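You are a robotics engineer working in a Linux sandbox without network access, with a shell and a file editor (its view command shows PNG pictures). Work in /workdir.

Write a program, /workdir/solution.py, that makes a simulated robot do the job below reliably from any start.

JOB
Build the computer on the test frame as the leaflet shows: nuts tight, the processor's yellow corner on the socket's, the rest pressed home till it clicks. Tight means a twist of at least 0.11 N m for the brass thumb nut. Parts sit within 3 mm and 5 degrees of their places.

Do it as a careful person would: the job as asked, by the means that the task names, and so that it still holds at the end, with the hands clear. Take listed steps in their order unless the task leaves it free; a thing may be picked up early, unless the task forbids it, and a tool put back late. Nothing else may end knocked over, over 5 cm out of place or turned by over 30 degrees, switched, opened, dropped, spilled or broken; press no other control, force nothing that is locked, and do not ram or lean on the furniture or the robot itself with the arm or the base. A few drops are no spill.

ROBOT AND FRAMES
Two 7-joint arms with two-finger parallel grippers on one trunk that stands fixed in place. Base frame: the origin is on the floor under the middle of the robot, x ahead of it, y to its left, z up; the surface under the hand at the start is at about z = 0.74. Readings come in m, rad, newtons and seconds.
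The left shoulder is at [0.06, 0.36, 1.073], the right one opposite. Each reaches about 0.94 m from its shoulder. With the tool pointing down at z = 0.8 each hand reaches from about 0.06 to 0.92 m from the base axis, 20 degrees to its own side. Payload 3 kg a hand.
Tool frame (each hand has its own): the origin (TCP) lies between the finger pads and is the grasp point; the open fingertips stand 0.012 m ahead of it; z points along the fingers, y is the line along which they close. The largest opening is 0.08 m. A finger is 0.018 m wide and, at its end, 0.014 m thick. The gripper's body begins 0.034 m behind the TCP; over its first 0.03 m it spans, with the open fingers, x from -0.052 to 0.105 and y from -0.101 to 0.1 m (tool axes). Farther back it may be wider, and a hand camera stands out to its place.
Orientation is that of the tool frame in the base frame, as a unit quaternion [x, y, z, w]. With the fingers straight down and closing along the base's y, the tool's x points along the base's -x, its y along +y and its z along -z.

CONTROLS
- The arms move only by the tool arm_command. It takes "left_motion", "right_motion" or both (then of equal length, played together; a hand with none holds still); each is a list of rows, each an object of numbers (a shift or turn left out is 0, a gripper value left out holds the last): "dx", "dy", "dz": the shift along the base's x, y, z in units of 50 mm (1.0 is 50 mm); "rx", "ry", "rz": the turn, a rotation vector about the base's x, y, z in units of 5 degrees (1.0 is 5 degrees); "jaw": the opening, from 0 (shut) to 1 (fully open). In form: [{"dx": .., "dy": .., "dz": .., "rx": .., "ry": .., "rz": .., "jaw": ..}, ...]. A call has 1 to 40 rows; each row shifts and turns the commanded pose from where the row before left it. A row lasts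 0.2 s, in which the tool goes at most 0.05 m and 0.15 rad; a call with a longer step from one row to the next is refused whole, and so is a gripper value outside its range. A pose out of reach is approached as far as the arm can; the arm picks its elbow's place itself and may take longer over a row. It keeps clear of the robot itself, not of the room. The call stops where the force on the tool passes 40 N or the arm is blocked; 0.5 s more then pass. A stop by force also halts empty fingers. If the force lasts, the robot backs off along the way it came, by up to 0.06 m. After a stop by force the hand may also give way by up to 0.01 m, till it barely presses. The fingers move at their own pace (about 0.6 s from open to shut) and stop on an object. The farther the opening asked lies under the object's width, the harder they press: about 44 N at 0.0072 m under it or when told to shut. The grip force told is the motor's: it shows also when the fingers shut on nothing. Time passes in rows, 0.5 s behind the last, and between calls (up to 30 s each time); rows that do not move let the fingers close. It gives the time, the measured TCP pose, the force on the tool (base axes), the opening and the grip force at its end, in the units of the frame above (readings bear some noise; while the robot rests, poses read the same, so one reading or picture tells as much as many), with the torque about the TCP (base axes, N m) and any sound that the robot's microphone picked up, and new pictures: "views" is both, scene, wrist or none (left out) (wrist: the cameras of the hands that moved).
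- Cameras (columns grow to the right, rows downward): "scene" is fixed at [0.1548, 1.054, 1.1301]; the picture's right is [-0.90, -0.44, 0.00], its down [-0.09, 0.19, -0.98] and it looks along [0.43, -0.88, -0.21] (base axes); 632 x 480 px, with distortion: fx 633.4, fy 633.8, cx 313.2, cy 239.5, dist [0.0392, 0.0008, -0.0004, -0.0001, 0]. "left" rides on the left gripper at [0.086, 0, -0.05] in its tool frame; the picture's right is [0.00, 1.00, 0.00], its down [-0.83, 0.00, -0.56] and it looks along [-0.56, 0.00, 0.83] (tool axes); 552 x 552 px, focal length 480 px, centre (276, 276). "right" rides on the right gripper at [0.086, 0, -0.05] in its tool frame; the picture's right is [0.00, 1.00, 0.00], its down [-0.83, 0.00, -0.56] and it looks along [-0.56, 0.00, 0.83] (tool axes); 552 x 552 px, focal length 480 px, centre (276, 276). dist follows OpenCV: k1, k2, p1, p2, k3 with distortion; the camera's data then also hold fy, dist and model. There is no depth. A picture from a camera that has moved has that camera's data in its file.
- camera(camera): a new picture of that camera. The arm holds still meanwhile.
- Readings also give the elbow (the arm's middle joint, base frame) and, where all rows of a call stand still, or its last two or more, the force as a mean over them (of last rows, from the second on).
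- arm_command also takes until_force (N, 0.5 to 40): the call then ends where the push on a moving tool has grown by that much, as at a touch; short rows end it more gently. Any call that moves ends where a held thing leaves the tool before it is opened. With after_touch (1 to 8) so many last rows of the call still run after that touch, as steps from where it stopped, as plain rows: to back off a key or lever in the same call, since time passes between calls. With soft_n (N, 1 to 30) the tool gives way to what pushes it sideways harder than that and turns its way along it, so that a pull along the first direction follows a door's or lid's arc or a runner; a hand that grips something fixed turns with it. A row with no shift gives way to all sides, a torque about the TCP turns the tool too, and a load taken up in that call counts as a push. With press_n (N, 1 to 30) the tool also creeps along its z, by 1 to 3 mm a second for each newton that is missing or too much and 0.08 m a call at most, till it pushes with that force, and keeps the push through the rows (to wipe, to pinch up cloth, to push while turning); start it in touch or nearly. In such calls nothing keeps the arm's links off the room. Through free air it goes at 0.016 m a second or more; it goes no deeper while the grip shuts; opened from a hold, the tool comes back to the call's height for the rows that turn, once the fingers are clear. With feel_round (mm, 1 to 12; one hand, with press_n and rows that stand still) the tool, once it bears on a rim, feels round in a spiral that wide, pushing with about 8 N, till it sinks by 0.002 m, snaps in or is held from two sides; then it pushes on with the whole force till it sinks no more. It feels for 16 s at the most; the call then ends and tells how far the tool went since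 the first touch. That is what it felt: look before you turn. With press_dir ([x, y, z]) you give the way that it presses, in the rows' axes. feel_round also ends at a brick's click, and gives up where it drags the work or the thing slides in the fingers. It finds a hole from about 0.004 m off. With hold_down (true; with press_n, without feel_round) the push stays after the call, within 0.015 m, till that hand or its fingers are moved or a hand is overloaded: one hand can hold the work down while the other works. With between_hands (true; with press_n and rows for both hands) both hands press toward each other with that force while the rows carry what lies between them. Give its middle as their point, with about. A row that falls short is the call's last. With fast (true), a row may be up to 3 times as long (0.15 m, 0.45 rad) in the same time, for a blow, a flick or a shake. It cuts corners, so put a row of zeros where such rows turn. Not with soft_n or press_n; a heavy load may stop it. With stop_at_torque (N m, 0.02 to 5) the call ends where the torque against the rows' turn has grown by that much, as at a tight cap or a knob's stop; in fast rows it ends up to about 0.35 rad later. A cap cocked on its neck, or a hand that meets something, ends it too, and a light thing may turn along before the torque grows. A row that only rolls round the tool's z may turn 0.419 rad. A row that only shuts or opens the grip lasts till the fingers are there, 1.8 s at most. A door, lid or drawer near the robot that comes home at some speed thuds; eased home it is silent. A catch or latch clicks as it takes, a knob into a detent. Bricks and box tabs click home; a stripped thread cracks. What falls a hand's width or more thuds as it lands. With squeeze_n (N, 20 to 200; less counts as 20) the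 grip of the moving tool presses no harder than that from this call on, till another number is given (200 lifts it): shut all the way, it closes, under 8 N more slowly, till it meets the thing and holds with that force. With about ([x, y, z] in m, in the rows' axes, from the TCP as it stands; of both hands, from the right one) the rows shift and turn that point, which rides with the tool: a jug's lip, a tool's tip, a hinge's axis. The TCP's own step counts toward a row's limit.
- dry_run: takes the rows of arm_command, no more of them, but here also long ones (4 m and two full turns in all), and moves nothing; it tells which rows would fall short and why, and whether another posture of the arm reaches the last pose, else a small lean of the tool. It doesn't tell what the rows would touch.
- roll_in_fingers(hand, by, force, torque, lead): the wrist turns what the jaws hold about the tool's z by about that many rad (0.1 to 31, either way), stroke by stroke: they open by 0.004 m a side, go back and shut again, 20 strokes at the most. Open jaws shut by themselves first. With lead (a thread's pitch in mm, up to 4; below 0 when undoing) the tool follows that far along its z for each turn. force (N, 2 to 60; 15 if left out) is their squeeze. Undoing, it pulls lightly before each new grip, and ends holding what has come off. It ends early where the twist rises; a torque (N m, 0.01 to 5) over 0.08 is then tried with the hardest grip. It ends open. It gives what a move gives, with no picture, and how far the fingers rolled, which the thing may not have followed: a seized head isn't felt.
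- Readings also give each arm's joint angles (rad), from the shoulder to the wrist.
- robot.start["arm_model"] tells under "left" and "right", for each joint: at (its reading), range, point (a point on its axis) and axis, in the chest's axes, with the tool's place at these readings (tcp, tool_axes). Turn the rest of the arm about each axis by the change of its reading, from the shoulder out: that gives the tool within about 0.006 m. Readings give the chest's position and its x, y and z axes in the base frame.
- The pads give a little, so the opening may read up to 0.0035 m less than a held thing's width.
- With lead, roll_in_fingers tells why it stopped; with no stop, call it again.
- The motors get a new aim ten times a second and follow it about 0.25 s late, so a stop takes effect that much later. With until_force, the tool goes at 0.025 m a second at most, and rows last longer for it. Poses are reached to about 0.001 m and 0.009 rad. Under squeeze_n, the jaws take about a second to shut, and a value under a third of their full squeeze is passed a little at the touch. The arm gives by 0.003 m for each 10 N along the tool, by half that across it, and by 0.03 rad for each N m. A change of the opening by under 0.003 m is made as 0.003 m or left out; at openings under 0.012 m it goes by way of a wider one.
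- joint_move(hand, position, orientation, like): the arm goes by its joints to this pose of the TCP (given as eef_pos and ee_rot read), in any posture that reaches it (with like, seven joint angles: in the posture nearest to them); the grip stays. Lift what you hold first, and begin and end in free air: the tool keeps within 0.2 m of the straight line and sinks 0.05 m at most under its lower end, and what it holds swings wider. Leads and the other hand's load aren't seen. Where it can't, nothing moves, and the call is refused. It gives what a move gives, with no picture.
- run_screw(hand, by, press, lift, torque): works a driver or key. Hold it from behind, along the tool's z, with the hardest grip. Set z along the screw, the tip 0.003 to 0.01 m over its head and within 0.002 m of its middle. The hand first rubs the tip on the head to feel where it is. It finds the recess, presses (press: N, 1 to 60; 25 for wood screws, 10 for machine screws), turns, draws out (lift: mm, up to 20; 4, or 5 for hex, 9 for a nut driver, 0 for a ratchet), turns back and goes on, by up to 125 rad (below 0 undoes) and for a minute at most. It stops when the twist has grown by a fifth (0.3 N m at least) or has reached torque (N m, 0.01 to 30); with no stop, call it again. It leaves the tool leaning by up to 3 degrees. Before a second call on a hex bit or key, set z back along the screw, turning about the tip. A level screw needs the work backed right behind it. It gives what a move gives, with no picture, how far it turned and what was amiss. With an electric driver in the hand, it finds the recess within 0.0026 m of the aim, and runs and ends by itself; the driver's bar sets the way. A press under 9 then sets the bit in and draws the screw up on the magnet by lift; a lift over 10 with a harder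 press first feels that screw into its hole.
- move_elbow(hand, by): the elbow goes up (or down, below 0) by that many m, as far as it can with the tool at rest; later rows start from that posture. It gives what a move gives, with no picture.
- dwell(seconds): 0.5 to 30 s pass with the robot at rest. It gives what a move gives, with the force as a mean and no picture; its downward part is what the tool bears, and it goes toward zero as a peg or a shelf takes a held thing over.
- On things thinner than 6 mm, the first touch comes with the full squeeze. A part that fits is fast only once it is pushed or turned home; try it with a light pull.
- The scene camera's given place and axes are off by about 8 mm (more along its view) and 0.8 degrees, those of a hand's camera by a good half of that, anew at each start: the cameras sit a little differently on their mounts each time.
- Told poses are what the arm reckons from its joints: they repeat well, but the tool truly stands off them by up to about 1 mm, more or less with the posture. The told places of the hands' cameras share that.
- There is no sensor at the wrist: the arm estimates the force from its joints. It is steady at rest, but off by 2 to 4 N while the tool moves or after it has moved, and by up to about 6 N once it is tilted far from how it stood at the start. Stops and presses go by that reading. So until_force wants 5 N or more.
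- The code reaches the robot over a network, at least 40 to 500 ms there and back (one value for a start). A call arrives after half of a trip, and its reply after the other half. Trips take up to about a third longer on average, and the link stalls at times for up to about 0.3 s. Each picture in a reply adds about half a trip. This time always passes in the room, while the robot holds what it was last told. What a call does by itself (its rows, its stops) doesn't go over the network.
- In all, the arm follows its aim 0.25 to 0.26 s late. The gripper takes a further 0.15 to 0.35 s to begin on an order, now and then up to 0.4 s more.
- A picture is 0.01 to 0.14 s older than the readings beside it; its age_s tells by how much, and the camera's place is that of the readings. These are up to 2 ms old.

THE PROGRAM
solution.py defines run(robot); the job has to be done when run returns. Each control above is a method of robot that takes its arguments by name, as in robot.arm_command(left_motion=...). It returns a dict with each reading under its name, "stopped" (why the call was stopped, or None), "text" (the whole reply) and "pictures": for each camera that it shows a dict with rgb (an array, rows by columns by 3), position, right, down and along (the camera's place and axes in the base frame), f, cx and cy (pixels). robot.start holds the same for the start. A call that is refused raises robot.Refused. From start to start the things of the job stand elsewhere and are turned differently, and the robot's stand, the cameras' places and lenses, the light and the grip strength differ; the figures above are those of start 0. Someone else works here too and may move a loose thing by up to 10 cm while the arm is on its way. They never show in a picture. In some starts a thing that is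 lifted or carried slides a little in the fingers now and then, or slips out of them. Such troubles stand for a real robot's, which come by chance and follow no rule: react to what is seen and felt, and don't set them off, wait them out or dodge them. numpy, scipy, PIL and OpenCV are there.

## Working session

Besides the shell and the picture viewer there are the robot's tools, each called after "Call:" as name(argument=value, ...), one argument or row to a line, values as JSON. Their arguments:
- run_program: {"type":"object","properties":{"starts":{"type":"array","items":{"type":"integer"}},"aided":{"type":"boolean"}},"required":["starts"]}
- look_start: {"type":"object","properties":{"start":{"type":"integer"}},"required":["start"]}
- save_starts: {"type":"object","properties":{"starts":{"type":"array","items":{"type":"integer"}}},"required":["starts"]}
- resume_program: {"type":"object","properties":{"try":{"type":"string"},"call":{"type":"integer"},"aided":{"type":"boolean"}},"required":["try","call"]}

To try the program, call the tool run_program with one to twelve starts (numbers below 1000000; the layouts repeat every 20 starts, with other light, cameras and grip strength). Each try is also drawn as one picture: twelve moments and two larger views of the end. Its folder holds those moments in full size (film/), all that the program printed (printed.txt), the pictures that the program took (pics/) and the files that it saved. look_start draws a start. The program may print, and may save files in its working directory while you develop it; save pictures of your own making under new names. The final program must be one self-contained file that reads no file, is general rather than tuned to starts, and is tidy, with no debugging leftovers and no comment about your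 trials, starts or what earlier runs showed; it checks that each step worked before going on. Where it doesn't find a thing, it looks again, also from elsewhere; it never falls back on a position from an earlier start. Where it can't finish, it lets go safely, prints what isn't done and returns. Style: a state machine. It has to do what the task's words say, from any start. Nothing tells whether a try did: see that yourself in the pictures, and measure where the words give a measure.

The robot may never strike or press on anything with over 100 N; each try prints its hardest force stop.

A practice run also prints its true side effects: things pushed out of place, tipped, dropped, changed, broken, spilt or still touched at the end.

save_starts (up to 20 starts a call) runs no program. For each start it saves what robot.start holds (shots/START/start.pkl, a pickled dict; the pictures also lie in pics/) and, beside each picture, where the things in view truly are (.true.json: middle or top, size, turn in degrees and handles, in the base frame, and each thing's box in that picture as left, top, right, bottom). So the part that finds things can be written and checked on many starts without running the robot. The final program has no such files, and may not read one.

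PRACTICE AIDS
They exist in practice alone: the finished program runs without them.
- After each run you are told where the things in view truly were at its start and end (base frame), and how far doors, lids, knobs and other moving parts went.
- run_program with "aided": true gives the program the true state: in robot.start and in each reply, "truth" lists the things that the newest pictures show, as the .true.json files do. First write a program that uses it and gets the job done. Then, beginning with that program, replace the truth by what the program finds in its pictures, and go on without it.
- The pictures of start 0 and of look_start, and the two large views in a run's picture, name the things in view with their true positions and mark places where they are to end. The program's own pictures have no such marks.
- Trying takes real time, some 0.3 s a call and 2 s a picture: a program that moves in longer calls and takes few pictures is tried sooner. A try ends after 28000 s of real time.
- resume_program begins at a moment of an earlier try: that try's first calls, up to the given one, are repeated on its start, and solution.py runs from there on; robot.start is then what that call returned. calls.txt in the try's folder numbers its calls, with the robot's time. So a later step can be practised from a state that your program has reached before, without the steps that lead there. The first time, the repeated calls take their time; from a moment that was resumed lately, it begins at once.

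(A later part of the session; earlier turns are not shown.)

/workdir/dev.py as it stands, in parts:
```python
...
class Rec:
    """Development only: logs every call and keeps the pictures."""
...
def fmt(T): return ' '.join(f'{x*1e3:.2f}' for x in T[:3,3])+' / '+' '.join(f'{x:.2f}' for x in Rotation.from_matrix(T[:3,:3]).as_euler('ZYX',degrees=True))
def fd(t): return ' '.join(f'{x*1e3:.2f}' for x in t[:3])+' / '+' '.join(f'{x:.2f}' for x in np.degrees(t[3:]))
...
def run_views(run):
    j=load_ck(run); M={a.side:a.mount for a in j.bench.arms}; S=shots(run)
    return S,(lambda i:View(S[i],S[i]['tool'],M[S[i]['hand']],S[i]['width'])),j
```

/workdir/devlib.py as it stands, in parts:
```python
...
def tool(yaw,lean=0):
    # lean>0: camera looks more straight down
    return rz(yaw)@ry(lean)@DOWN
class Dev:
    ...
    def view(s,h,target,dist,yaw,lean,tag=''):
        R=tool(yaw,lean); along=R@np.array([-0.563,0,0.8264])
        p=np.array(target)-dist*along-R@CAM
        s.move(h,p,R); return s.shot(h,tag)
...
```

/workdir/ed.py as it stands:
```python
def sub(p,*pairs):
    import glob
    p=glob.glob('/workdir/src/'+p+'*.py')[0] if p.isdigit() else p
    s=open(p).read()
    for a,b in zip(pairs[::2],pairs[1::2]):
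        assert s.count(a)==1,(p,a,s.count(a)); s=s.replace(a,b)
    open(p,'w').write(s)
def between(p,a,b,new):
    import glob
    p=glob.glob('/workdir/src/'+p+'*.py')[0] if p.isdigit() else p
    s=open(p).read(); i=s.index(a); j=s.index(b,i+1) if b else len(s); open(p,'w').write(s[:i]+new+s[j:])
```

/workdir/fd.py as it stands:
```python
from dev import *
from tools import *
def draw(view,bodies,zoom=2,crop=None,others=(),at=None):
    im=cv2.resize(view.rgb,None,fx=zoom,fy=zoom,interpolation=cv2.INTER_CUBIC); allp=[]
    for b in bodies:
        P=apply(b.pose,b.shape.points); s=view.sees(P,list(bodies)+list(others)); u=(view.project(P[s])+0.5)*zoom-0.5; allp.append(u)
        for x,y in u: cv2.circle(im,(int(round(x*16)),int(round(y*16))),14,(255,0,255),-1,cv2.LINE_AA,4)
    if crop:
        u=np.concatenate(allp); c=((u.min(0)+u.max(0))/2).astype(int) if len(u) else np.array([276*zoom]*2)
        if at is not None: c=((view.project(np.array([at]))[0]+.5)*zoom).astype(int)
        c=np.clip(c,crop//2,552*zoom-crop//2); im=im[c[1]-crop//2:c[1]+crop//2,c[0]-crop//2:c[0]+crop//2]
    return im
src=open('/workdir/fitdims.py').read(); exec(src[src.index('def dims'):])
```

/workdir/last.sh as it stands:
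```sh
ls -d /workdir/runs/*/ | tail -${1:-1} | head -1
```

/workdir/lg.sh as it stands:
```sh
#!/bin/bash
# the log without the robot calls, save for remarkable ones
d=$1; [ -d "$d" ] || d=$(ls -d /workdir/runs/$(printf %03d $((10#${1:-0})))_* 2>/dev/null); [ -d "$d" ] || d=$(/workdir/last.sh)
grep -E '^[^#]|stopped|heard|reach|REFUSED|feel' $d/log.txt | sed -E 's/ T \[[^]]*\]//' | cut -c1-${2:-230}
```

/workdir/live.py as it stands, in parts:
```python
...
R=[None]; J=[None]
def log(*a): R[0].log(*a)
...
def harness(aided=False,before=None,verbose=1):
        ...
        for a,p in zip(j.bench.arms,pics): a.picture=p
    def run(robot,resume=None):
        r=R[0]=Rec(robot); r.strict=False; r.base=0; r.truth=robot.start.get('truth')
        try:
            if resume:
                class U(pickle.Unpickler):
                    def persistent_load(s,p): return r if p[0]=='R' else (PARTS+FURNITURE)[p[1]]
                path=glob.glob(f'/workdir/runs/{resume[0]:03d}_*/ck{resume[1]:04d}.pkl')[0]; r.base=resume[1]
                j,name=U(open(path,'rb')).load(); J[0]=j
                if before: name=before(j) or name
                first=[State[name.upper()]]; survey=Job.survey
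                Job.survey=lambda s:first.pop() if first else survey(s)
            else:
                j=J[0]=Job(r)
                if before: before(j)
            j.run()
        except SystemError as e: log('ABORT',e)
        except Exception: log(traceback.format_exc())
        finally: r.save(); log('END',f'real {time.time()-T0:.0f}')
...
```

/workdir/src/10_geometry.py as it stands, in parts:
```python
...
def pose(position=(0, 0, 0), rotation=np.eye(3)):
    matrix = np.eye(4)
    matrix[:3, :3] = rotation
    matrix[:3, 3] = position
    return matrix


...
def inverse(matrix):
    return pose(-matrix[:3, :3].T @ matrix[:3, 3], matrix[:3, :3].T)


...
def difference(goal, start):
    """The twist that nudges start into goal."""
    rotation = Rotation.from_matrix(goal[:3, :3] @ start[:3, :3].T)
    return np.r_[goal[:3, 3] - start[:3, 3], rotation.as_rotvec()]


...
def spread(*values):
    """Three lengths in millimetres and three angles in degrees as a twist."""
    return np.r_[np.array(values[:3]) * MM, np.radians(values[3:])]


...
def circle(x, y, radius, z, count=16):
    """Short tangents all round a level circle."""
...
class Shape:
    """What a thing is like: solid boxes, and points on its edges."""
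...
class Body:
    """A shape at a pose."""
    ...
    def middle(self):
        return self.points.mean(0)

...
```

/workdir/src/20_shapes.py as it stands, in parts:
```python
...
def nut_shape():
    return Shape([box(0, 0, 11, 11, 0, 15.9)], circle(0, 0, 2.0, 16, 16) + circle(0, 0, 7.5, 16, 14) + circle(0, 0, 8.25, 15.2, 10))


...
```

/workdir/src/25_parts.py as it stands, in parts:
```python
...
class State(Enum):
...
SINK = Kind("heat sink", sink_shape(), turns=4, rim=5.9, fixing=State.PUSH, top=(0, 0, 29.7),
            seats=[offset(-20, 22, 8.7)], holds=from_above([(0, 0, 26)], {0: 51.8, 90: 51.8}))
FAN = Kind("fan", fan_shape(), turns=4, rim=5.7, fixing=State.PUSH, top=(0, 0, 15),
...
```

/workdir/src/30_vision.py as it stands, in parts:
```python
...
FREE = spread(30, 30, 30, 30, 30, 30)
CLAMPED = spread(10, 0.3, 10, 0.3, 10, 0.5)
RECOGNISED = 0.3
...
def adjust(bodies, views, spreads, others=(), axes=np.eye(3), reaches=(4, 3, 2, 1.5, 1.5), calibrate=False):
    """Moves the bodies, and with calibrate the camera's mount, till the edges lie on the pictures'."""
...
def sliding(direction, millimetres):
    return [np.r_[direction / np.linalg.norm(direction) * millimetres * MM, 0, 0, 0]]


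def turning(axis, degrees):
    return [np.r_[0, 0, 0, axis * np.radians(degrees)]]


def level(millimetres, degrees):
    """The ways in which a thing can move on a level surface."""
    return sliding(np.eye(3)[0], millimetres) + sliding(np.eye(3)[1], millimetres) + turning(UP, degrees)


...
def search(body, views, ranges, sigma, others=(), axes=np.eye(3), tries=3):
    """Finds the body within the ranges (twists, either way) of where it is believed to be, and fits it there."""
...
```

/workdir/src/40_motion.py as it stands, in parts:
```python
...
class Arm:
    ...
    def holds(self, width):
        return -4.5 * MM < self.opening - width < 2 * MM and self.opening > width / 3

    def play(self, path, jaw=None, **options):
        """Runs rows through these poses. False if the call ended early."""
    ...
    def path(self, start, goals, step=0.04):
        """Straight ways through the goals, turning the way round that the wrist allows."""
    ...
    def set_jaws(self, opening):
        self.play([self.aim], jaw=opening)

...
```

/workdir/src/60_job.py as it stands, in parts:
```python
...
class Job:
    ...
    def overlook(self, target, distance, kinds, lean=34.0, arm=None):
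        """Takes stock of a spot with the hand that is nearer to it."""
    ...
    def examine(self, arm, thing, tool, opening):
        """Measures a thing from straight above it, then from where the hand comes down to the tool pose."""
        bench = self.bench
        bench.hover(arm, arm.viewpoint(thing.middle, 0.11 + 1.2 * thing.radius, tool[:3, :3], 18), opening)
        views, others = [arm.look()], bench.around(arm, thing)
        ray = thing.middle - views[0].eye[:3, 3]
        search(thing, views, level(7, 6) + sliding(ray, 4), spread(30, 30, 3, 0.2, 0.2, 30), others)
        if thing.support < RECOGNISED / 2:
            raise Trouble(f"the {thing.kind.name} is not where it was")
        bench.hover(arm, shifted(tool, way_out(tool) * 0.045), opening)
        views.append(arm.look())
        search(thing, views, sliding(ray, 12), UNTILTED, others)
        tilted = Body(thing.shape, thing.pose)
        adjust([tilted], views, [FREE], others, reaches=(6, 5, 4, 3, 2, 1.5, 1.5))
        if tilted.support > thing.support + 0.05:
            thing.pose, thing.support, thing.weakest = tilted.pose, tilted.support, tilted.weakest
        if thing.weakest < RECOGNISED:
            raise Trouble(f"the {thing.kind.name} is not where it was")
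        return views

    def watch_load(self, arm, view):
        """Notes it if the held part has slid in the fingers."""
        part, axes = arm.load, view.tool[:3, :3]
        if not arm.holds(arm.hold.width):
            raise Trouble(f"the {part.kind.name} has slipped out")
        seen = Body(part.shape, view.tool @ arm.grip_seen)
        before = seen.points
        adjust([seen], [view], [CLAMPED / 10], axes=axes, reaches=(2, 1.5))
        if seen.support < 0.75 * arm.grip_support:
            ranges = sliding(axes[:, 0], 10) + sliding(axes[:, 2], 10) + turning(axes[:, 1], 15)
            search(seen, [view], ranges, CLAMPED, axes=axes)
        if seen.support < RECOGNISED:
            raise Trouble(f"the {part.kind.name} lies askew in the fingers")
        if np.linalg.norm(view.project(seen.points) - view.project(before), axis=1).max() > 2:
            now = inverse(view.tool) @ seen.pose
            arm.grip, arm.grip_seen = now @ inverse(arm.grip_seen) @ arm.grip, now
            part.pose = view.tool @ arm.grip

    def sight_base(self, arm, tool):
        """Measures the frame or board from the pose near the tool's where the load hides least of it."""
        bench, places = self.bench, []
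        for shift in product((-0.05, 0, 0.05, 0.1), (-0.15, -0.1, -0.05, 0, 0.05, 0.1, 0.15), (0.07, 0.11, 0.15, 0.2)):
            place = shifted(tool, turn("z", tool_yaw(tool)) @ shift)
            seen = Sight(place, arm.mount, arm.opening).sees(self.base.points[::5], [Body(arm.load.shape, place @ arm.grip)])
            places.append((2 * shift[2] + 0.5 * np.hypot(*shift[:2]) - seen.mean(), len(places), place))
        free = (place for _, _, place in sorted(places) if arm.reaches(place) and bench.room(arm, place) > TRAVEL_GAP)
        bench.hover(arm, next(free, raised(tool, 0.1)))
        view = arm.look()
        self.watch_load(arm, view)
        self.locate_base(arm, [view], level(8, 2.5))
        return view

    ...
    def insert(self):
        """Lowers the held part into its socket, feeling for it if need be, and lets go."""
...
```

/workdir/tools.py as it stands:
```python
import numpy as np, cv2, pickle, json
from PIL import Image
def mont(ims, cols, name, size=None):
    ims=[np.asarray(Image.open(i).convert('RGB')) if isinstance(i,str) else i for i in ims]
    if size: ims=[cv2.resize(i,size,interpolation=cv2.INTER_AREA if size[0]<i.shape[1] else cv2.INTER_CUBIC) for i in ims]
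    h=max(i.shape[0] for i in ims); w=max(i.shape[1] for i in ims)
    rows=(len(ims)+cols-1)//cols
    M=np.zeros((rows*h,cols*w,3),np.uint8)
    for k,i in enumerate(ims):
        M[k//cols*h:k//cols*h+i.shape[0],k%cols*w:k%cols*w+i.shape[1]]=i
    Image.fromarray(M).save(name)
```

```bash
cd /workdir && cat > tmp/a.py <<'E'
import sys; sys.path.insert(0,'/workdir')
from fd import *
S,V,j=run_views(24)
ims=[]
for i in (24,25,34,44,45,64):
    v=V(i); b=Body(NUT.shape,v.tool@inverse(NUT.holds[0].pose)); ax=v.tool[:3,:3]
    search(b,[v],sliding(ax[:,0],5)+sliding(ax[:,2],5),spread(10,.3,10,.1,.1,.1),axes=ax)
    sol=[box(0,0,11.4,11.4,3,15.9),box(0,0,15,6,3,15.9),box(0,0,6,15,3,15.9),box(0,0,7,7,0,3)]
    b.shape=Shape(sol,circle(0, 0, 2.0, 16, 16) + circle(0, 0, 7.5, 16, 14) + circle(0, 0, 8.25, 15.2, 10)+circle(0,0,8.2,3,24)+circle(0,0,5,0,16))
    ims.append(draw(v,[b],zoom=4,crop=480))
mont(ims,3,'tmp/a.png')
E
python3 tmp/a.py
```

```text
(no output)
```

View /workdir/tmp/a.png

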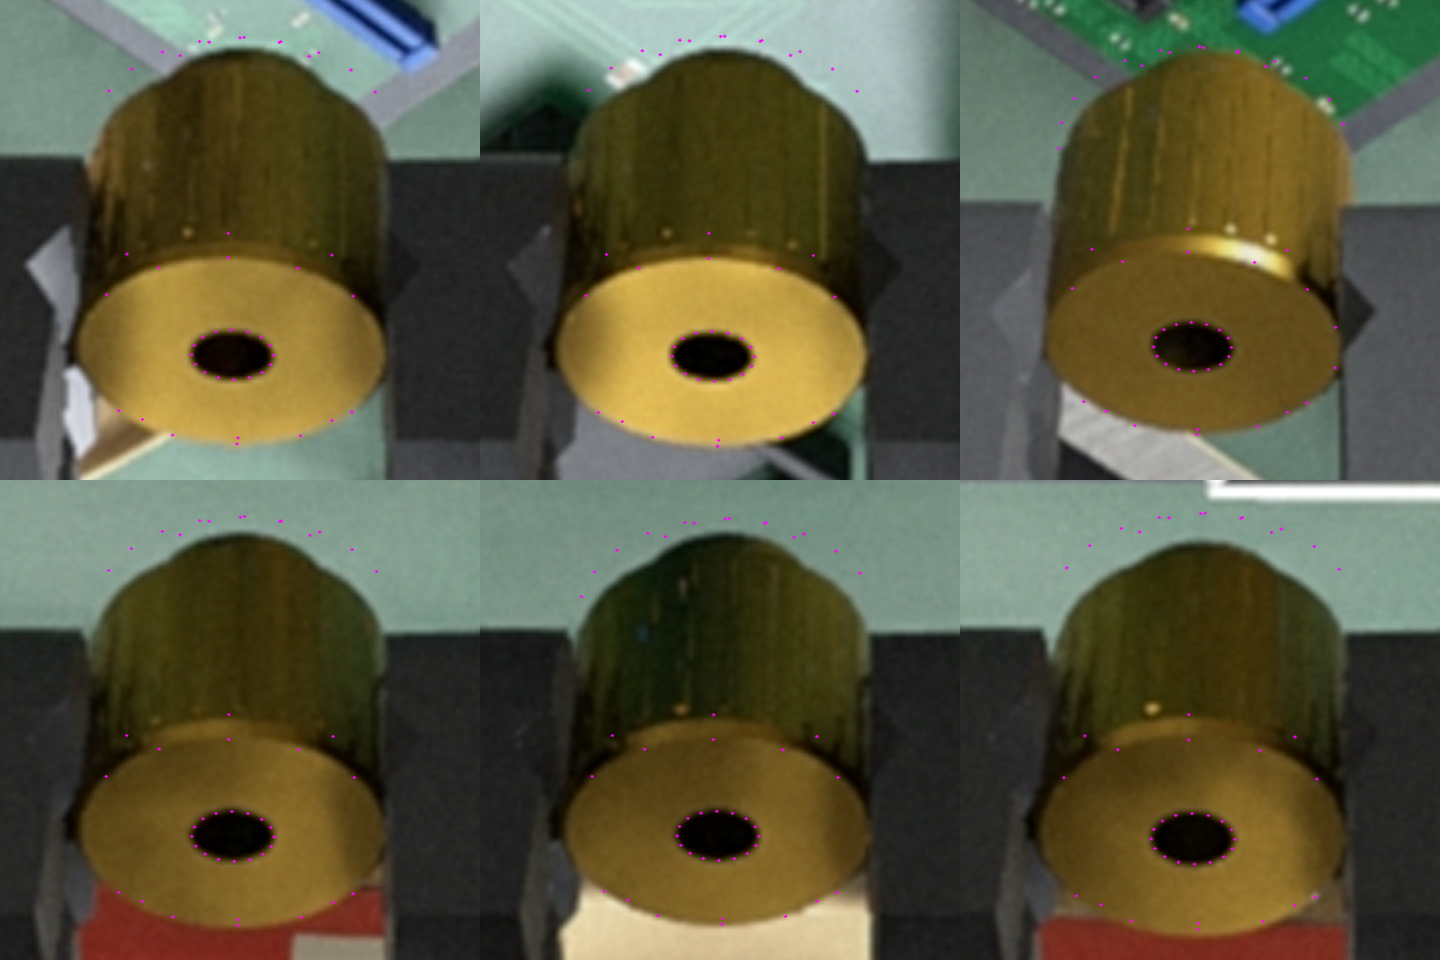

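```bash
cd /workdir && python3 - <<'E'
from ed import *
between('20','def nut_shape():','def processor_shape','''def nut_shape():
    solids = [box(0, 0, *size, 5, 15.9) for size in ((11.2, 11.2), (14.6, 6), (6, 14.6))] + [box(0, 0, 6.2, 6.2, 0, 5)]
    rings = [(2.0, 16, 16), (7.5, 16, 16), (8.2, 15.2, 8), (8.1, 5, 16), (4.5, 0.2, 12)]
    return Shape(solids, [line for ring in rings for line in circle(0, 0, *ring)])


''')
E
cat > tmp/a.py <<'E'
import sys; sys.path.insert(0,'/workdir')
from fd import *
S,V,j=run_views(24)
for ids in [(21,22),(31,32),(41,42),(26,27),(36,37),(28,29),(38,39),(46,47),(58,59),(61,62),(66,67)]:
    vs=[V(i) for i in ids]; s=S[ids[0]]
    N=[t for t in s['truth'] if 'nut' in t['name']]
    t=min(N,key=lambda t:np.linalg.norm(np.array(t['centre'])-s['tool'][:3,3])); c=np.array(t['centre'])
    b=Body(NUT.shape,pose(c-[0.003,-0.002,.008+.004])); ray=b.middle-vs[0].eye[:3,3]
    search(b,vs[:1],level(7, 6) + sliding(ray, 4), spread(30, 30, 3, 0.2, 0.2, 30)); a=fmt(b.pose)[:22]+f' {b.support:.2f}'
    search(b,vs,sliding(ray,12),UNTILTED)
    print(ids,t['centre'],a,'|',fmt(b.pose)[:22],round(b.support,2),round(b.weakest,2))
for ids in [(23,24,25),(33,34,35),(43,44,45),(63,64,65)]:
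    for i in ids:
        v=V(i); b=Body(NUT.shape,v.tool@inverse(NUT.holds[0].pose)); ax=v.tool[:3,:3]
        search(b,[v],sliding(ax[:,0],5)+sliding(ax[:,2],5)+turning(ax[:,1],5),CLAMPED,axes=ax)
        print(i,fd(difference(inverse(v.tool)@b.pose@NUT.holds[0].pose,np.eye(4))),round(b.support,2))
E
python3 tmp/a.py
```

```text
(21, 22) [0.549, 0.228, 0.752] 549.36 227.67 742.84 / 0.64 | 549.23 227.86 743.90 / 0.43 0.28
(31, 32) [0.541, 0.282, 0.752] 540.02 282.68 743.74 / 0.48 | 540.14 282.58 743.66 / 0.47 0.45
(41, 42) [0.532, 0.337, 0.752] 531.59 336.77 743.48 / 0.59 | 531.57 336.98 744.39 / 0.47 0.37
(26, 27) [0.346, 0.046, 0.778] 346.03 46.12 769.89 /  0.61 | 346.03 46.11 769.82 /  0.53 0.46
(36, 37) [0.5, 0.058, 0.778] 499.21 58.74 769.49 /  0.55 | 499.30 58.72 769.79 /  0.45 0.36
(28, 29) [0.346, 0.047, 0.774] 346.10 46.82 766.41 /  0.55 | 346.12 46.88 765.76 /  0.48 0.41
(38, 39) [0.499, 0.059, 0.774] 499.22 59.10 766.24 /  0.54 | 499.14 59.24 766.37 /  0.47 0.41
(46, 47) [0.512, -0.094, 0.778] 511.15 -94.43 769.21 / 0.67 | 511.18 -94.36 769.36 / 0.57 0.46
(58, 59) [0.512, -0.094, 0.778] 510.97 -94.48 769.01 / 0.64 | 511.04 -94.37 769.36 / 0.52 0.43
(61, 62) [0.512, -0.094, 0.778] 511.35 -94.59 768.45 / 0.67 | 511.41 -94.33 769.78 / 0.52 0.42
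(66, 67) [0.512, -0.094, 0.778] 511.44 -93.91 768.53 / 0.68 | 511.52 -93.69 769.46 / 0.52 0.38
23 2.00 -0.09 -1.20 / -0.02 -0.14 -0.00 0.49
24 0.77 -0.14 -0.27 / -0.02 -0.21 -0.00 0.54
25 1.02 -0.14 -0.43 / -0.02 -0.50 -0.00 0.52
33 1.84 -0.05 -1.07 / -0.02 -2.01 -0.00 0.45
34 -0.02 -0.17 3.24 / -0.10 1.41 0.01 0.5
35 0.34 -0.12 2.99 / -0.07 0.95 0.00 0.46
43 0.59 -0.07 -0.58 / 0.03 -0.96 0.00 0.5
44 -0.20 -0.09 0.03 / 0.03 -1.61 0.00 0.59
45 -0.54 -0.10 0.27 / 0.02 -1.38 0.00 0.58
63 -0.32 -0.14 -0.02 / -0.03 -3.17 -0.00 0.63
64 0.10 -0.11 -0.32 / -0.02 -3.81 -0.00 0.58
65 -0.32 -0.13 0.02 / -0.04 -3.57 -0.01 0.62
```

```bash
cd /workdir && python3 - <<'E'
from ed import *
sub('30','CLAMPED = spread(10, 0.3, 10, 0.3, 10, 0.5)','CLAMPED = spread(0.4, 0.3, 3, 0.3, 3, 0.5)',
'''def turning(axis, degrees):
    return [np.r_[0, 0, 0, axis * np.radians(degrees)]]''','''def turning(axis, degrees, lever=np.zeros(3)):
    return [np.r_[np.cross(axis, lever), axis] * np.radians(degrees)]''')
sub('60','''        adjust([seen], [view], [CLAMPED / 10], axes=axes, reaches=(2, 1.5))
        if seen.support < 0.75 * arm.grip_support:
            ranges = sliding(axes[:, 0], 10) + sliding(axes[:, 2], 10) + turning(axes[:, 1], 15)
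            search(seen, [view], ranges, CLAMPED, axes=axes)
''','''        adjust([seen], [view], [CLAMPED / 3], axes=axes, reaches=(2, 1.5))
        sagging = sliding(axes[:, 2], 12) + turning(axes[:, 1], 15, seen.pose[:3, 3] - view.tool[:3, 3])
        for ranges in (sagging, sagging + sliding(axes[:, 0], 10)):
            again = Body(part.shape, view.tool @ arm.grip_seen)
            if seen.support < 0.75 * arm.grip_support and search(again, [view], ranges, CLAMPED, axes=axes) > 1.15 * seen.support:
                seen = again
''','if thing.weakest < RECOGNISED:','if thing.weakest < 0.7 * RECOGNISED:','if seen.support < RECOGNISED:','if seen.support < 0.7 * RECOGNISED:')
E
cat > solution.py <<'E'
import sys; sys.path.insert(0,'/workdir')
import live
from dev import *
def before(j):
    nuts=[t for t in j.todo if t[0] is NUT]
    j.todo=[t for t in j.todo if t not in ()]
    j.todo=[t for t in j.todo if t[0] is not NUT or t is nuts[0]]
run=live.harness(aided=True,before=before)
E
sed -i '/not in ()/d' solution.py
```

```text
(no output)
```

Call:
run_program(
  starts=[10],
  aided=true,
)

```text
start 10: the program ran to its end; ended at 750 s after 334 calls; force stops 0; side effects: none; picture: runs/025_start10/film.png
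truly, at the start (base frame, m): test frame middle [0.429, -0.025, 0.758], turned -86.0 degrees; mainboard middle [0.409, 0.281, 0.77], turned -81.0 degrees; processor middle [0.355, -0.324, 0.755], turned -88.0 degrees; brass thumb nut middle [0.523, 0.391, 0.752], turned -81.0 degrees; brass thumb nut middle [0.532, 0.337, 0.752], turned -81.0 degrees; brass thumb nut middle [0.541, 0.282, 0.752], turned -81.0 degrees; brass thumb nut middle [0.549, 0.228, 0.752], turned -81.0 degrees; processor heat sink middle [0.359, -0.399, 0.762], turned -88.0 degrees; processor fan middle [0.449, -0.397, 0.751], turned -88.0 degrees; copper chipset cooler middle [0.518, -0.224, 0.752], turned -88.0 degrees; yellow power module middle [0.419, -0.294, 0.75], turned 101.0 degrees; red memory module middle [0.388, -0.218, 0.761], turned -88.0 degrees; red memory module middle [0.389, -0.258, 0.761], turned -88.0 degrees; purple graphics card middle [0.55, -0.354, 0.78], turned -88.0 degrees; black mainboard tray middle [0.436, 0.306, 0.746], turned -81.0 degrees; computer leaflet middle [0.723, 0.019, 0.873], turned -86.0 degrees
truly, at the end (base frame, m): test frame middle [0.429, -0.025, 0.758], turned -86.0 degrees; mainboard middle [0.428, -0.025, 0.781], turned -86.0 degrees; processor middle [0.449, -0.004, 0.771], turned -86.0 degrees; brass thumb nut middle [0.346, 0.046, 0.774], turned -125.0 degrees; brass thumb nut middle [0.532, 0.337, 0.752], turned -81.0 degrees; brass thumb nut middle [0.541, 0.282, 0.752], turned -81.0 degrees; brass thumb nut middle [0.549, 0.228, 0.752], turned -81.0 degrees; processor heat sink middle [0.356, -0.399, 0.762], turned -88.0 degrees; processor fan middle [0.449, -0.397, 0.751], turned -88.0 degrees; copper chipset cooler middle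 [0.391, -0.008, 0.775], turned -86.0 degrees; yellow power module middle [0.419, -0.294, 0.75], turned 101.0 degrees; red memory module middle [0.388, -0.218, 0.761], turned -88.0 degrees; red memory module middle [0.389, -0.258, 0.761], turned -88.0 degrees; purple graphics card middle [0.55, -0.354, 0.78], turned -88.0 degrees; black mainboard tray middle [0.436, 0.306, 0.746], turned -81.0 degrees; beige component tray middle [0.446, -0.312, 0.749], turned -88.0 degrees
Not done: heat sink, fan, power module, memory module, memory module, graphics card. Last trouble: the fingers did not get the heat sink.
```

```bash
cd /workdir; ./lg.sh 25 200 | grep -v "settled\|follow\|detect" | sed -n 22,130p; grep -E ' roll |^#.* arm_ motion=(9|1[0-2]) ' runs/025*/log.txt | sed -E 's/ T \[[^]]*\]//' | cut -c1-200 | grep -A1 roll | head -30
```

```text
    examine mainboard 2v 0.51/0.47 @ 429.09 -25.70 765.55 / -85.48 0.12 -0.24 d -0.01 -0.07 0.37 / 0.11 0.12 -0.01 0.2s
    on seat mainboard 0.15 0.03 0.11 / 0.11 0.12 -0.24 0.51
== choose:mainboard try 0 real 222 call 65
== find:thumb nut try 0 real 222 call 65
== pick:thumb nut try 0 real 235 call 69
    plan 0.54 left hold 0.00 0.00 20.50 / 45.00 0.00 0.00 open 28.0 yaw -36 INSERT
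    examine thumb nut 1v 0.59 @ 523.13 390.69 743.45 / -75.00 -0.00 -0.00 d 0.10 -0.49 -0.60 / -0.00 0.00 6.00 0.1s
    examine thumb nut 2v 0.43/0.33 @ 522.97 390.84 744.51 / -75.00 -0.02 0.01 d -0.16 0.15 1.06 / -0.01 -0.02 -0.00 0.1s
    grip -0.11 -0.02 0.09 / -0.03 0.09 -0.00 seen 0.16 -0.02 0.10 / -0.03 -0.42 -0.00 0.48
== insert:thumb nut try 0 real 262 call 78
    sight_base base 1v 0.54 @ 429.18 -25.44 765.33 / -85.37 0.05 -0.08 d 0.10 0.26 -0.23 / 0.04 0.09 0.12 0.2s
    insert base 1v 0.45 @ 429.86 -25.43 765.15 / -85.61 -0.16 0.28 d 0.67 0.01 -0.18 / -0.14 -0.29 -0.24 0.0s
    insert base 2v 0.53/0.48 @ 429.30 -25.52 765.56 / -85.41 0.06 -0.12 d 0.12 -0.08 0.23 / 0.05 0.12 -0.04 0.1s
    on seat thumb nut -0.50 0.23 8.65 / 0.06 -0.07 0.01 0.43
#86 t=170 l arm_ motion=3 ress_n=8 ss_dir=[0, 0, -1] _round=2 | 346.6 45.6 790.2 ypr -39.9 0.0 0.0 F [0.8, 0.7, -0.2] w 14.2/26 the left tool went since the first touch: [0.0005, -0.0003, -0.0009] sto
    on seat thumb nut -0.45 0.30 4.05 / 0.53 0.08 -0.04 0.43
== inspect:thumb nut try 0 real 335 call 88
    examine thumb nut 1v 0.61 @ 346.21 45.54 769.50 / -85.06 0.09 -0.04 d -0.44 0.00 -0.11 / 0.01 -0.00 -0.18 0.1s
    examine thumb nut 2v 0.53/0.46 @ 346.27 45.68 769.75 / -85.22 0.09 -0.04 d 0.06 0.14 0.26 / -0.00 -0.01 -0.15 0.0s
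    inspect base 2v 0.53/0.47 @ 429.18 -25.69 765.70 / -85.41 0.18 -0.15 d -0.12 -0.17 0.14 / 0.17 0.16 -0.00 0.2s
    on seat thumb nut -0.78 0.06 4.05 / 0.19 0.09 -0.04 0.53
== screw:thumb nut try 0 real 348 call 93
    arc (np.float64(17.256470839501162), np.float64(3.839724354387525))
#116 t=314 l roll by=3.84 force=15 torque=0.14 lead=0.7 | 346.0 46.4 786.7 ypr -100.0 -0.0 -0.2 F [1.6, -1.3, -0.1] w 24.4/0 fingers rolled: 2.95 strokes: 3 stopped: the twist at the wrist rose to the
#120 t=339 l roll by=0.6 force=15 torque=0.14 lead=0.7 | 346.0 46.3 785.8 ypr -13.2 -0.2 0.0 F [0.1, 0.0, -0.4] w 25.5/0 fingers rolled: 0.332 strokes: 2 stopped: the twist at the wrist rose to the to
== inspect:thumb nut try 0 real 786 call 122
    examine thumb nut 1v 0.58 @ 346.45 45.98 765.05 / -91.41 0.00 -0.02 d 0.18 1.08 -0.66 / 0.00 0.02 -6.00 0.1s
    examine thumb nut 2v 0.49/0.39 @ 346.18 46.20 766.11 / -91.50 0.02 -0.01 d -0.27 0.22 1.07 / 0.01 -0.01 -0.09 0.0s
    inspect base 2v 0.51/0.50 @ 429.18 -25.39 765.77 / -85.43 0.11 -0.11 d -0.01 0.30 0.07 / 0.10 0.11 -0.02 0.1s
    on seat thumb nut -0.98 -0.03 0.34 / -6.07 0.02 -0.01 0.49
== choose:thumb nut try 0 real 796 call 127
== find:processor try 0 real 796 call 127
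== pick:processor try 0 real 805 call 130
    plan 1.94 right hold 0.00 0.00 12.40 / 180.00 0.00 0.00 open 45.4 yaw 92 INSERT
    calibrated True 7 0.56 428.40 -25.42 765.14 / -85.70 0.08 -0.00 mount 0.08 2.40 -1.39 / 0.03 0.53 -0.10
== find:processor try 0 real 850 call 147
== pick:processor try 0 real 859 call 150
    plan 1.91 right hold 0.00 0.00 12.40 / 180.00 0.00 0.00 open 45.4 yaw 92 INSERT
    examine processor 1v 0.52 @ 355.22 -324.43 752.61 / -88.08 0.02 -0.07 d 0.13 0.43 -0.29 / 0.03 0.04 0.16 0.2s
    examine processor 2v 0.56/0.54 @ 355.21 -324.34 752.55 / -88.00 0.06 -0.16 d -0.01 0.10 -0.07 / 0.03 0.09 0.08 0.0s
    grip -0.06 0.26 -0.65 / -0.26 0.02 0.24 seen -0.02 0.26 -0.71 / -0.26 -0.24 0.24 0.47
== insert:processor try 0 real 887 call 159
    sight_base base 1v 0.64 @ 428.41 -25.04 764.64 / -85.64 0.16 -0.00 d 0.00 0.38 -0.50 / 0.08 0.01 0.07 0.1s
    insert base 1v 0.48 @ 427.98 -25.45 765.24 / -85.62 0.03 -0.08 d -0.43 -0.41 0.60 / 0.03 0.08 0.02 0.0s
    insert base 2v 0.57/0.47 @ 428.14 -25.32 764.88 / -85.63 0.05 -0.00 d -0.27 -0.28 0.24 / 0.05 0.01 0.01 0.1s
    on seat processor 0.26 0.16 1.51 / 0.01 0.05 -0.01 0.56
== inspect:processor try 0 real 922 call 169
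    examine processor 1v 0.61 @ 448.89 -4.03 768.09 / -85.65 0.11 -0.00 d 0.16 -0.07 -1.46 / 0.05 -0.01 -0.03 0.3s
    examine processor 2v 0.63/0.63 @ 448.94 -3.97 768.15 / -85.67 0.19 -0.01 d 0.05 0.06 0.06 / 0.09 0.02 -0.02 0.0s
    inspect base 2v 0.50/0.46 @ 428.11 -25.57 765.09 / -85.60 -0.04 -0.14 d -0.03 -0.25 0.21 / -0.05 0.13 0.03 0.2s
    on seat processor 0.06 0.43 -0.09 / -0.06 0.19 -0.01 0.63
== choose:processor try 0 real 933 call 174
== find:chipset cooler try 0 real 933 call 174
== pick:chipset cooler try 0 real 949 call 178
    plan 1.26 left hold 0.00 0.00 19.00 / 0.00 0.00 0.00 open 34.0 yaw -88 INSERT
    examine chipset cooler 1v 0.75 @ 517.84 -224.91 743.93 / -88.02 0.02 0.05 d -0.31 -0.12 -0.17 / 0.03 0.00 0.14 0.2s
    examine chipset cooler 2v 0.68/0.60 @ 517.97 -225.03 743.87 / -87.99 0.03 0.01 d 0.13 -0.12 -0.06 / 0.01 0.04 0.04 0.0s
    grip 0.17 -0.11 -0.47 / -0.04 -0.29 -0.05 seen -0.00 -0.11 -0.65 / -0.04 0.06 -0.05 0.6
== insert:chipset cooler try 0 real 988 call 189
#190 t=471 l arm_ motion=15 | 517.9 -224.5 935.3 ypr -88.1 0.2 -0.2 F [0.3, -0.7, -0.8] w 0.0/20 heard: thud stopped in row 5 (left hand): the held thing left the tool; the commanded pose is now the m
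!! TROUBLE insert the left hand was stopped on its way
== recover:chipset cooler try 1 real 991 call 190
== find:chipset cooler try 1 real 1008 call 194
== pick:chipset cooler try 1 real 1014 call 196
    plan 1.85 left hold 0.00 0.00 19.00 / 0.00 0.00 0.00 open 34.0 yaw -69 INSERT
    examine chipset cooler 1v 0.67 @ 522.77 -211.73 744.30 / -68.12 -0.06 -0.01 d 0.18 -0.23 0.20 / -0.02 0.00 0.50 0.2s
    examine chipset cooler 2v 0.59/0.51 @ 522.86 -211.61 744.00 / -68.08 -0.06 -0.01 d 0.10 0.11 -0.30 / -0.01 0.00 0.04 0.1s
    grip -0.35 -0.16 0.30 / -0.02 0.16 -0.08 seen -0.52 -0.16 0.03 / -0.02 0.51 -0.08 0.6
== insert:chipset cooler try 1 real 1051 call 207
    sight_base base 1v 0.55 @ 428.37 -25.53 764.93 / -85.52 0.03 -0.13 d 0.08 0.64 -0.16 / 0.02 -0.03 0.18 0.1s
    insert base 1v 0.38 @ 428.59 -25.82 765.44 / -85.32 0.17 0.04 d 0.22 -0.29 0.51 / 0.17 -0.02 0.20 0.0s
    insert base 2v 0.49/0.35 @ 428.43 -25.83 765.04 / -85.40 0.08 0.00 d 0.06 -0.31 0.10 / 0.08 0.00 0.12 0.1s
    on seat chipset cooler -0.13 -0.06 0.86 / -0.23 -0.00 0.01 0.59
== inspect:chipset cooler try 1 real 1079 call 224
    examine chipset cooler 1v 0.72 @ 390.85 -8.46 768.98 / -85.59 0.04 -0.01 d -0.02 0.20 0.98 / 0.04 0.02 0.03 0.2s
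    examine chipset cooler 2v 0.60/0.50 @ 390.89 -8.33 768.97 / -85.57 0.11 -0.02 d 0.04 0.13 -0.01 / 0.07 0.02 0.02 0.1s
    inspect base 2v 0.60/0.57 @ 428.38 -25.61 765.58 / -85.38 0.23 0.06 d -0.05 0.22 0.55 / 0.23 -0.04 0.02 0.2s
    on seat chipset cooler -0.24 0.02 1.29 / -0.19 0.11 -0.02 0.6
== push:chipset cooler try 1 real 1084 call 229
#240 t=554 l arm_ motion=2 views=none | 391.3 -8.4 795.3 ypr -85.1 0.2 0.0 F [-4.6, 4.9, 21.1] w 0.0/20 heard: snap
== inspect:chipset cooler try 1 real 1094 call 241
    examine chipset cooler 1v 0.71 @ 390.57 -8.25 767.47 / -85.36 0.12 -0.02 d -0.31 0.09 -0.03 / 0.02 -0.00 0.21 0.4s
    examine chipset cooler 2v 0.61/0.50 @ 390.78 -8.13 767.71 / -85.38 0.12 -0.03 d 0.21 0.12 0.24 / -0.01 0.01 -0.01 0.0s
    inspect base 2v 0.62/0.61 @ 428.46 -25.73 765.55 / -85.32 0.19 0.01 d 0.09 -0.12 -0.03 / 0.19 0.01 0.06 0.1s
    on seat chipset cooler -0.62 -0.12 0.06 / -0.06 0.12 -0.03 0.61
== choose:chipset cooler try 1 real 1100 call 246
== find:heat sink try 0 real 1100 call 246
== pick:heat sink try 0 real 1105 call 249
    plan 0.70 right hold 0.00 0.00 26.00 / 180.00 0.00 0.00 open 63.8 yaw 92 INSERT
    examine heat sink 1v 0.71 @ 358.71 -399.58 743.75 / -88.32 0.01 0.06 d 0.53 0.18 -0.55 / -0.01 -0.03 -0.07 0.6s
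    examine heat sink 2v 0.72/0.69 @ 358.53 -399.58 743.86 / -88.31 -0.03 0.10 d -0.19 0.00 0.11 / -0.03 -0.04 0.01 0.1s
!! TROUBLE pick the fingers did not get the heat sink
== recover:heat sink try 1 real 1117 call 258
== find:heat sink try 1 real 1119 call 260
== pick:heat sink try 1 real 1123 call 263
    plan 0.87 right hold 0.00 0.00 26.00 / 180.00 0.00 0.00 open 63.8 yaw 92 INSERT
    examine heat sink 1v 0.71 @ 358.16 -399.07 743.73 / -88.30 -0.01 0.11 d -0.04 -0.01 -0.13 / 0.01 -0.00 -0.11 0.6s
    examine heat sink 2v 0.73/0.69 @ 358.18 -399.08 743.93 / -88.32 -0.03 0.10 d 0.03 -0.00 0.20 / -0.02 0.01 -0.02 0.0s
!! TROUBLE pick the fingers did not get the heat sink
== recover:heat sink try 2 real 1134 call 271
== find:heat sink try 2 real 1136 call 273
== pick:heat sink try 2 real 1141 call 276
    plan 1.19 right hold 0.00 0.00 26.00 / 90.00 0.00 0.00 open 63.8 yaw 2 INSERT
    examine heat sink 1v 0.68 @ 357.65 -398.66 743.64 / -88.32 -0.03 0.19 d 0.40 0.52 -0.29 / 0.01 -0.08 -0.10 0.6s
    examine heat sink 2v 0.72/0.69 @ 357.56 -398.57 743.80 / -88.32 -0.07 0.09 d -0.08 0.09 0.16 / -0.04 0.10 0.00 0.1s
!! TROUBLE pick the fingers did not get the heat sink
== recover:heat sink try 3 real 1151 call 284
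== find:heat sink try 3 real 1152 call 286
== pick:heat sink try 3 real 1157 call 290
#98 t=198 l roll by=3.84 force=15 torque=0.14 lead=0.7 | 346.2 46.3 789.6 ypr 157.6 0.1 -0.0 F [0.1, -0.3, -0.5] w 24.4/0 fingers rolled: 3.84 strokes: 2
#99 t=201 l arm_ motion=12 | 346.2 45.9 790.0 ypr 17.0 -0.1 0.2 F [0.3, -0.7, -1.0] w 24.4/0
#100 t=210 l roll by=3.84 force=15 torque=0.14 lead=0.7 | 346.1 46.3 789.7 ypr 156.9 0.3 -0.1 F [0.6, -1.2, 0.4] w 24.4/0 fingers rolled: 3.84 strokes: 2
#101 t=213 l arm_ motion=12 | 346.4 44.6 789.4 ypr 17.4 -0.3 0.2 F [1.8, -0.5, 0.5] w 24.4/0
#102 t=222 l roll by=3.84 force=15 torque=0.14 lead=0.7 | 346.1 45.7 789.8 ypr 157.5 0.1 -0.1 F [-0.7, 0.1, -1.0] w 24.4/0 fingers rolled: 3.84 strokes: 2
#103 t=226 l arm_ motion=12 | 346.4 45.9 788.6 ypr 17.0 0.2 -0.3 F [-0.5, -0.7, -0.5] w 24.4/0
#104 t=235 l roll by=3.84 force=15 torque=0.14 lead=0.7 | 345.9 46.3 788.1 ypr 157.0 -0.2 0.2 F [-0.6, -0.4, 0.3] w 24.4/0 fingers rolled: 3.84 strokes: 2
#105 t=238 l arm_ motion=12 | 345.7 45.9 788.7 ypr 17.4 0.3 0.1 F [0.3, -1.2, 0.1] w 24.4/0
#106 t=247 l roll by=3.84 force=15 torque=0.14 lead=0.7 | 346.1 45.9 788.4 ypr 157.3 -0.2 -0.1 F [-0.8, -1.4, -0.9] w 24.4/0 fingers rolled: 3.84 strokes: 2
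#107 t=250 l arm_ motion=12 | 346.4 45.5 788.3 ypr 17.2 0.1 0.2 F [0.6, -1.0, -0.7] w 24.4/0
#108 t=258 l roll by=3.84 force=15 torque=0.14 lead=0.7 | 346.3 46.2 787.7 ypr 157.4 -0.2 -0.2 F [0.3, -1.2, -0.1] w 24.4/0 fingers rolled: 3.84 strokes: 2
#109 t=261 l arm_ motion=12 | 345.9 45.3 787.6 ypr 17.1 0.2 0.3 F [0.3, -0.6, -0.1] w 24.4/0
#110 t=270 l roll by=3.84 force=15 torque=0.14 lead=0.7 | 345.8 46.2 788.4 ypr 157.0 -0.0 -0.2 F [0.4, -0.8, 0.1] w 24.4/0 fingers rolled: 3.84 strokes: 2
#111 t=273 l arm_ motion=12 | 345.4 45.7 787.0 ypr 17.4 -0.1 0.1 F [0.1, -0.8, 0.7] w 24.4/0
#112 t=282 l roll by=3.84 force=15 torque=0.14 lead=0.7 | 346.9 46.3 786.6 ypr 157.3 -0.0 -0.2 F [0.4, -0.5, -1.1] w 24.4/0 fingers rolled: 3.84 strokes: 2
#113 t=285 l arm_ motion=12 | 345.2 46.2 787.1 ypr 17.4 -0.0 0.2 F [0.1, -0.6, -0.4] w 24.4/0
#114 t=294 l roll by=3.84 force=15 torque=0.14 lead=0.7 | 346.2 46.1 786.8 ypr 157.4 -0.4 -0.3 F [0.6, -1.7, -0.3] w 24.4/0 fingers rolled: 3.84 strokes: 2
#115 t=297 l arm_ motion=12 | 346.2 46.4 786.7 ypr 17.1 0.3 0.3 F [0.3, -0.3, -0.5] w 24.4/0
#116 t=314 l roll by=3.84 force=15 torque=0.14 lead=0.7 | 346.0 46.4 786.7 ypr -100.0 -0.0 -0.2 F [1.6, -1.3, -0.1] w 24.4/0 fingers rolled: 2.95 strokes: 3 stopped: the twist at the wrist rose to the
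#118 t=324 l roll by=1.2 force=15 torque=0.2 lead=0.7 | 345.7 46.6 786.4 ypr -51.8 0.0 0.0 F [0.2, -1.2, 0.0] w 25.5/0 fingers rolled: 1.204 strokes: 2
#120 t=339 l roll by=0.6 force=15 torque=0.14 lead=0.7 | 346.0 46.3 785.8 ypr -13.2 -0.2 0.0 F [0.1, 0.0, -0.4] w 25.5/0 fingers rolled: 0.332 strokes: 2 stopped: the twist at the wrist rose to the to
#128 t=351 l arm_ motion=10 | 352.8 101.2 990.5 ypr 0.2 -0.1 0.1 F [0.5, -0.3, -0.3] w 79.8/0
```

```bash
cd /workdir && grep -E '^#(18[7-9]|190|25[3-9]|28[0-5]|21[2-9]|22[0-4]|23[0-9]|24[01]) ' runs/025*/log.txt | sed -E 's/ T \[[^]]*\]//' | cut -c1-330; grep -h "w 4[0-9]\.[0-9]/2\|w 5[0-9]\.[0-9]/2" runs/01*/log.txt | sed -E 's/.* w ([0-9.]+\/[0-9]+).*/\1/' | sort | uniq -c | sort -rn | head
```

```text
#187 t=467 l arm_ motion=1 | 518.3 -225.2 762.4 ypr -88.1 0.3 -0.2 F [-0.2, 0.2, 0.7] w 21.2/26
#188 shot 49 left pick:chipset cooler
#189 t=470 l arm_ motion=6 | 517.8 -225.3 782.4 ypr -88.1 0.3 -0.2 F [-0.7, -0.2, -2.5] w 21.2/27
#190 t=471 l arm_ motion=15 | 517.9 -224.5 935.3 ypr -88.1 0.2 -0.2 F [0.3, -0.7, -0.8] w 0.0/20 heard: thud stopped in row 5 (left hand): the held thing left the tool; the commanded pose is now the measured one
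#212 shot 56 left insert:chipset cooler
#213 t=520 l arm_ motion=2 | 390.7 -9.1 794.0 ypr -85.7 0.0 0.0 F [0.6, -0.9, -0.8] w 21.2/26
#214 t=521 l arm_ motion=2 | 391.2 -8.1 793.8 ypr -85.7 0.0 0.0 F [0.8, -1.2, -0.8] w 21.2/26
#215 t=522 l arm_ motion=2 | 391.2 -8.1 793.8 ypr -85.7 0.0 0.0 F [0.9, -1.3, -0.7] w 21.2/26
#216 t=523 l arm_ motion=2 | 390.6 -9.2 793.4 ypr -85.7 0.0 0.0 F [1.2, -1.0, -1.0] w 21.2/26
#217 t=524 l arm_ motion=2 | 390.7 -9.2 793.5 ypr -85.7 0.0 0.0 F [1.3, -1.0, -0.8] w 21.2/26
#218 t=525 l arm_ motion=2 | 392.2 -8.2 793.5 ypr -85.7 0.0 0.0 F [1.0, -1.0, -0.5] w 21.2/26
#219 t=526 l arm_ motion=2 | 391.2 -8.0 794.4 ypr -85.7 0.0 0.0 F [1.5, -1.1, -0.9] w 21.2/26
#220 t=527 l arm_ motion=2 | 391.1 -8.0 794.3 ypr -85.7 0.0 0.0 F [1.6, -0.9, -1.0] w 21.2/26
#221 t=528 l arm_ motion=2 | 391.0 -8.6 793.6 ypr -85.7 0.0 0.0 F [2.1, -0.7, -1.2] w 21.2/26
#222 t=531 l arm_ motion=12 ress_n=5 ss_dir=[0, 0, -1] | 391.0 -8.3 787.3 ypr -85.7 -0.2 -0.0 F [0.0, 2.3, 4.4] w 21.2/26
#223 t=532 l arm_ motion=1 | 391.3 -8.3 786.5 ypr -85.7 -0.2 -0.0 F [1.3, -0.5, -0.6] w 34.2/0
#224 t=534 l arm_ motion=5 | 390.8 -8.2 821.7 ypr -85.7 -0.2 -0.0 F [0.6, -1.2, -0.9] w 34.2/0
#230 t=544 l arm_ motion=6 | 390.7 -8.6 822.0 ypr -85.2 0.1 -0.1 F [0.3, -1.3, 0.2] w 0.0/20
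#231 t=545 l arm_ motion=1 | 390.8 -8.5 822.0 ypr -85.1 0.2 0.0 F [0.6, -1.1, 0.2] w 0.0/20
#232 t=546 l arm_ motion=4 | 391.1 -8.6 799.1 ypr -85.1 0.2 0.0 F [0.0, -0.8, 0.1] w 0.0/20
#233 t=547 l arm_ motion=2 views=none | 391.2 -8.5 797.8 ypr -85.1 0.2 0.0 F [0.4, -0.6, -0.1] w 0.0/21
#234 t=548 l arm_ motion=2 views=none | 391.4 -8.8 796.6 ypr -85.1 0.2 0.0 F [0.7, -0.3, 0.3] w 0.0/20
#235 t=549 l arm_ motion=2 views=none | 391.4 -8.8 796.5 ypr -85.1 0.2 0.0 F [-0.5, 1.0, 4.6] w 0.0/20
#236 t=550 l arm_ motion=2 views=none | 391.5 -8.8 796.5 ypr -85.1 0.2 0.0 F [-0.9, 1.5, 7.2] w 0.0/20
#237 t=551 l arm_ motion=2 views=none | 391.6 -8.8 796.4 ypr -85.1 0.2 0.0 F [-1.7, 2.3, 9.9] w 0.0/21
#238 t=552 l arm_ motion=2 views=none | 391.6 -8.8 796.4 ypr -85.1 0.2 0.0 F [-3.0, 3.5, 14.9] w 0.0/20
#239 t=553 l arm_ motion=2 views=none | 391.5 -8.8 796.3 ypr -85.1 0.1 0.1 F [-1.3, 3.5, 16.8] w 0.0/21
#240 t=554 l arm_ motion=2 views=none | 391.3 -8.4 795.3 ypr -85.1 0.2 0.0 F [-4.6, 4.9, 21.1] w 0.0/20 heard: snap
#241 t=554 l arm_ motion=2 | 391.0 -8.5 825.4 ypr -85.1 0.2 0.0 F [0.4, -1.0, 0.4] w 0.0/20
#253 t=584 r arm_ motion=8 | 357.6 -399.8 815.1 ypr 92.1 0.2 0.0 F [-1.2, 0.8, -0.5] w 64.1/0
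#254 shot 63 right pick:heat sink
#255 t=586 r arm_ motion=2 | 358.5 -399.8 805.0 ypr 92.1 0.0 -0.2 F [-1.1, 0.4, -0.6] w 64.1/0
#256 t=588 r arm_ motion=9 _force=7 | 358.5 -399.3 769.8 ypr 92.1 0.1 -0.1 F [-0.3, -0.2, 0.4] w 64.1/0
#257 t=590 r arm_ motion=1 | 358.5 -399.0 769.7 ypr 92.1 0.1 -0.2 F [0.0, 0.1, 2.0] w 53.9/26
#258 shot 64 right pick:heat sink
#259 t=592 r arm_ motion=1 | 358.5 -399.0 769.8 ypr 92.1 0.1 -0.2 F [-0.2, 0.4, 0.2] w 61.8/0
#280 shot 71 right pick:heat sink
#281 t=639 r arm_ motion=2 | 357.4 -398.5 804.8 ypr 2.2 -0.2 0.1 F [-0.7, -0.5, 0.3] w 63.8/0
#282 t=641 r arm_ motion=8 _force=7 | 358.1 -398.5 769.6 ypr 2.2 -0.2 -0.0 F [0.1, 0.5, -0.4] w 63.8/0
#283 t=643 r arm_ motion=1 | 358.0 -398.6 769.6 ypr 2.2 -0.2 -0.0 F [-0.8, 1.2, -0.1] w 53.9/26
#284 shot 72 right pick:heat sink
#285 t=645 r arm_ motion=1 | 358.0 -398.6 769.6 ypr 2.2 -0.2 -0.0 F [0.1, 0.6, -0.7] w 61.8/0
     61 49.0/26
     19 49.3/26
      8 53.9/26
      5 49.3/25
      3 51.3/26
      2 49.0/27
      2 49.0/25
      1 59.2/2
```

```bash
cd /workdir && python3 - <<'E'
from ed import *
sub('25','{0: 51.8, 90: 51.8}','{0: 54.6, 90: 54.6}')
sub('60','''        """Measures the frame or board from the pose near the tool's where the load hides least of it."""''','''        """Measures the frame or board from low down near the tool pose, where the load leaves enough of it in view."""''',
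'(0.07, 0.11, 0.15, 0.2)):','(0.05, 0.08, 0.11, 0.15, 0.2)):',
'places.append((2 * shift[2] + 0.5 * np.hypot(*shift[:2]) - seen.mean(), len(places), place))','places.append((2 * shift[2] + 0.5 * np.hypot(*shift[:2]) - 2 * min(seen.mean(), 0.35), len(places), place))')
sub('live.py',"r=R[0]=Rec(robot);","r=R[0]=Rec(robot); log('BEGIN',time.strftime('%X'));")
E
cat > solution.py <<'E'
import sys; sys.path.insert(0,'/workdir')
import live
from dev import *
def before(j):
    def choose(s):
        b=s.bench
        for k in (NUT,PROCESSOR,MEMORY):
            s.robot.tag='find:'+k.name
            if b.all(k): s.overlook(np.r_[b.all(k)[0].middle[:2],b.table],.32,[k])
        a=b.arms[1]; a.set_jaws(0); a.play([a.aim]*3)
        live.checkpoint_fn(s,'x')
        return State.END
    Job.choose=choose
run=live.harness(aided=True,before=before)
E
sed -i 's/^    def run(robot,resume=None):/    globals()["checkpoint_fn"]=checkpoint\n&/' live.py
```

```text
(no output)
```

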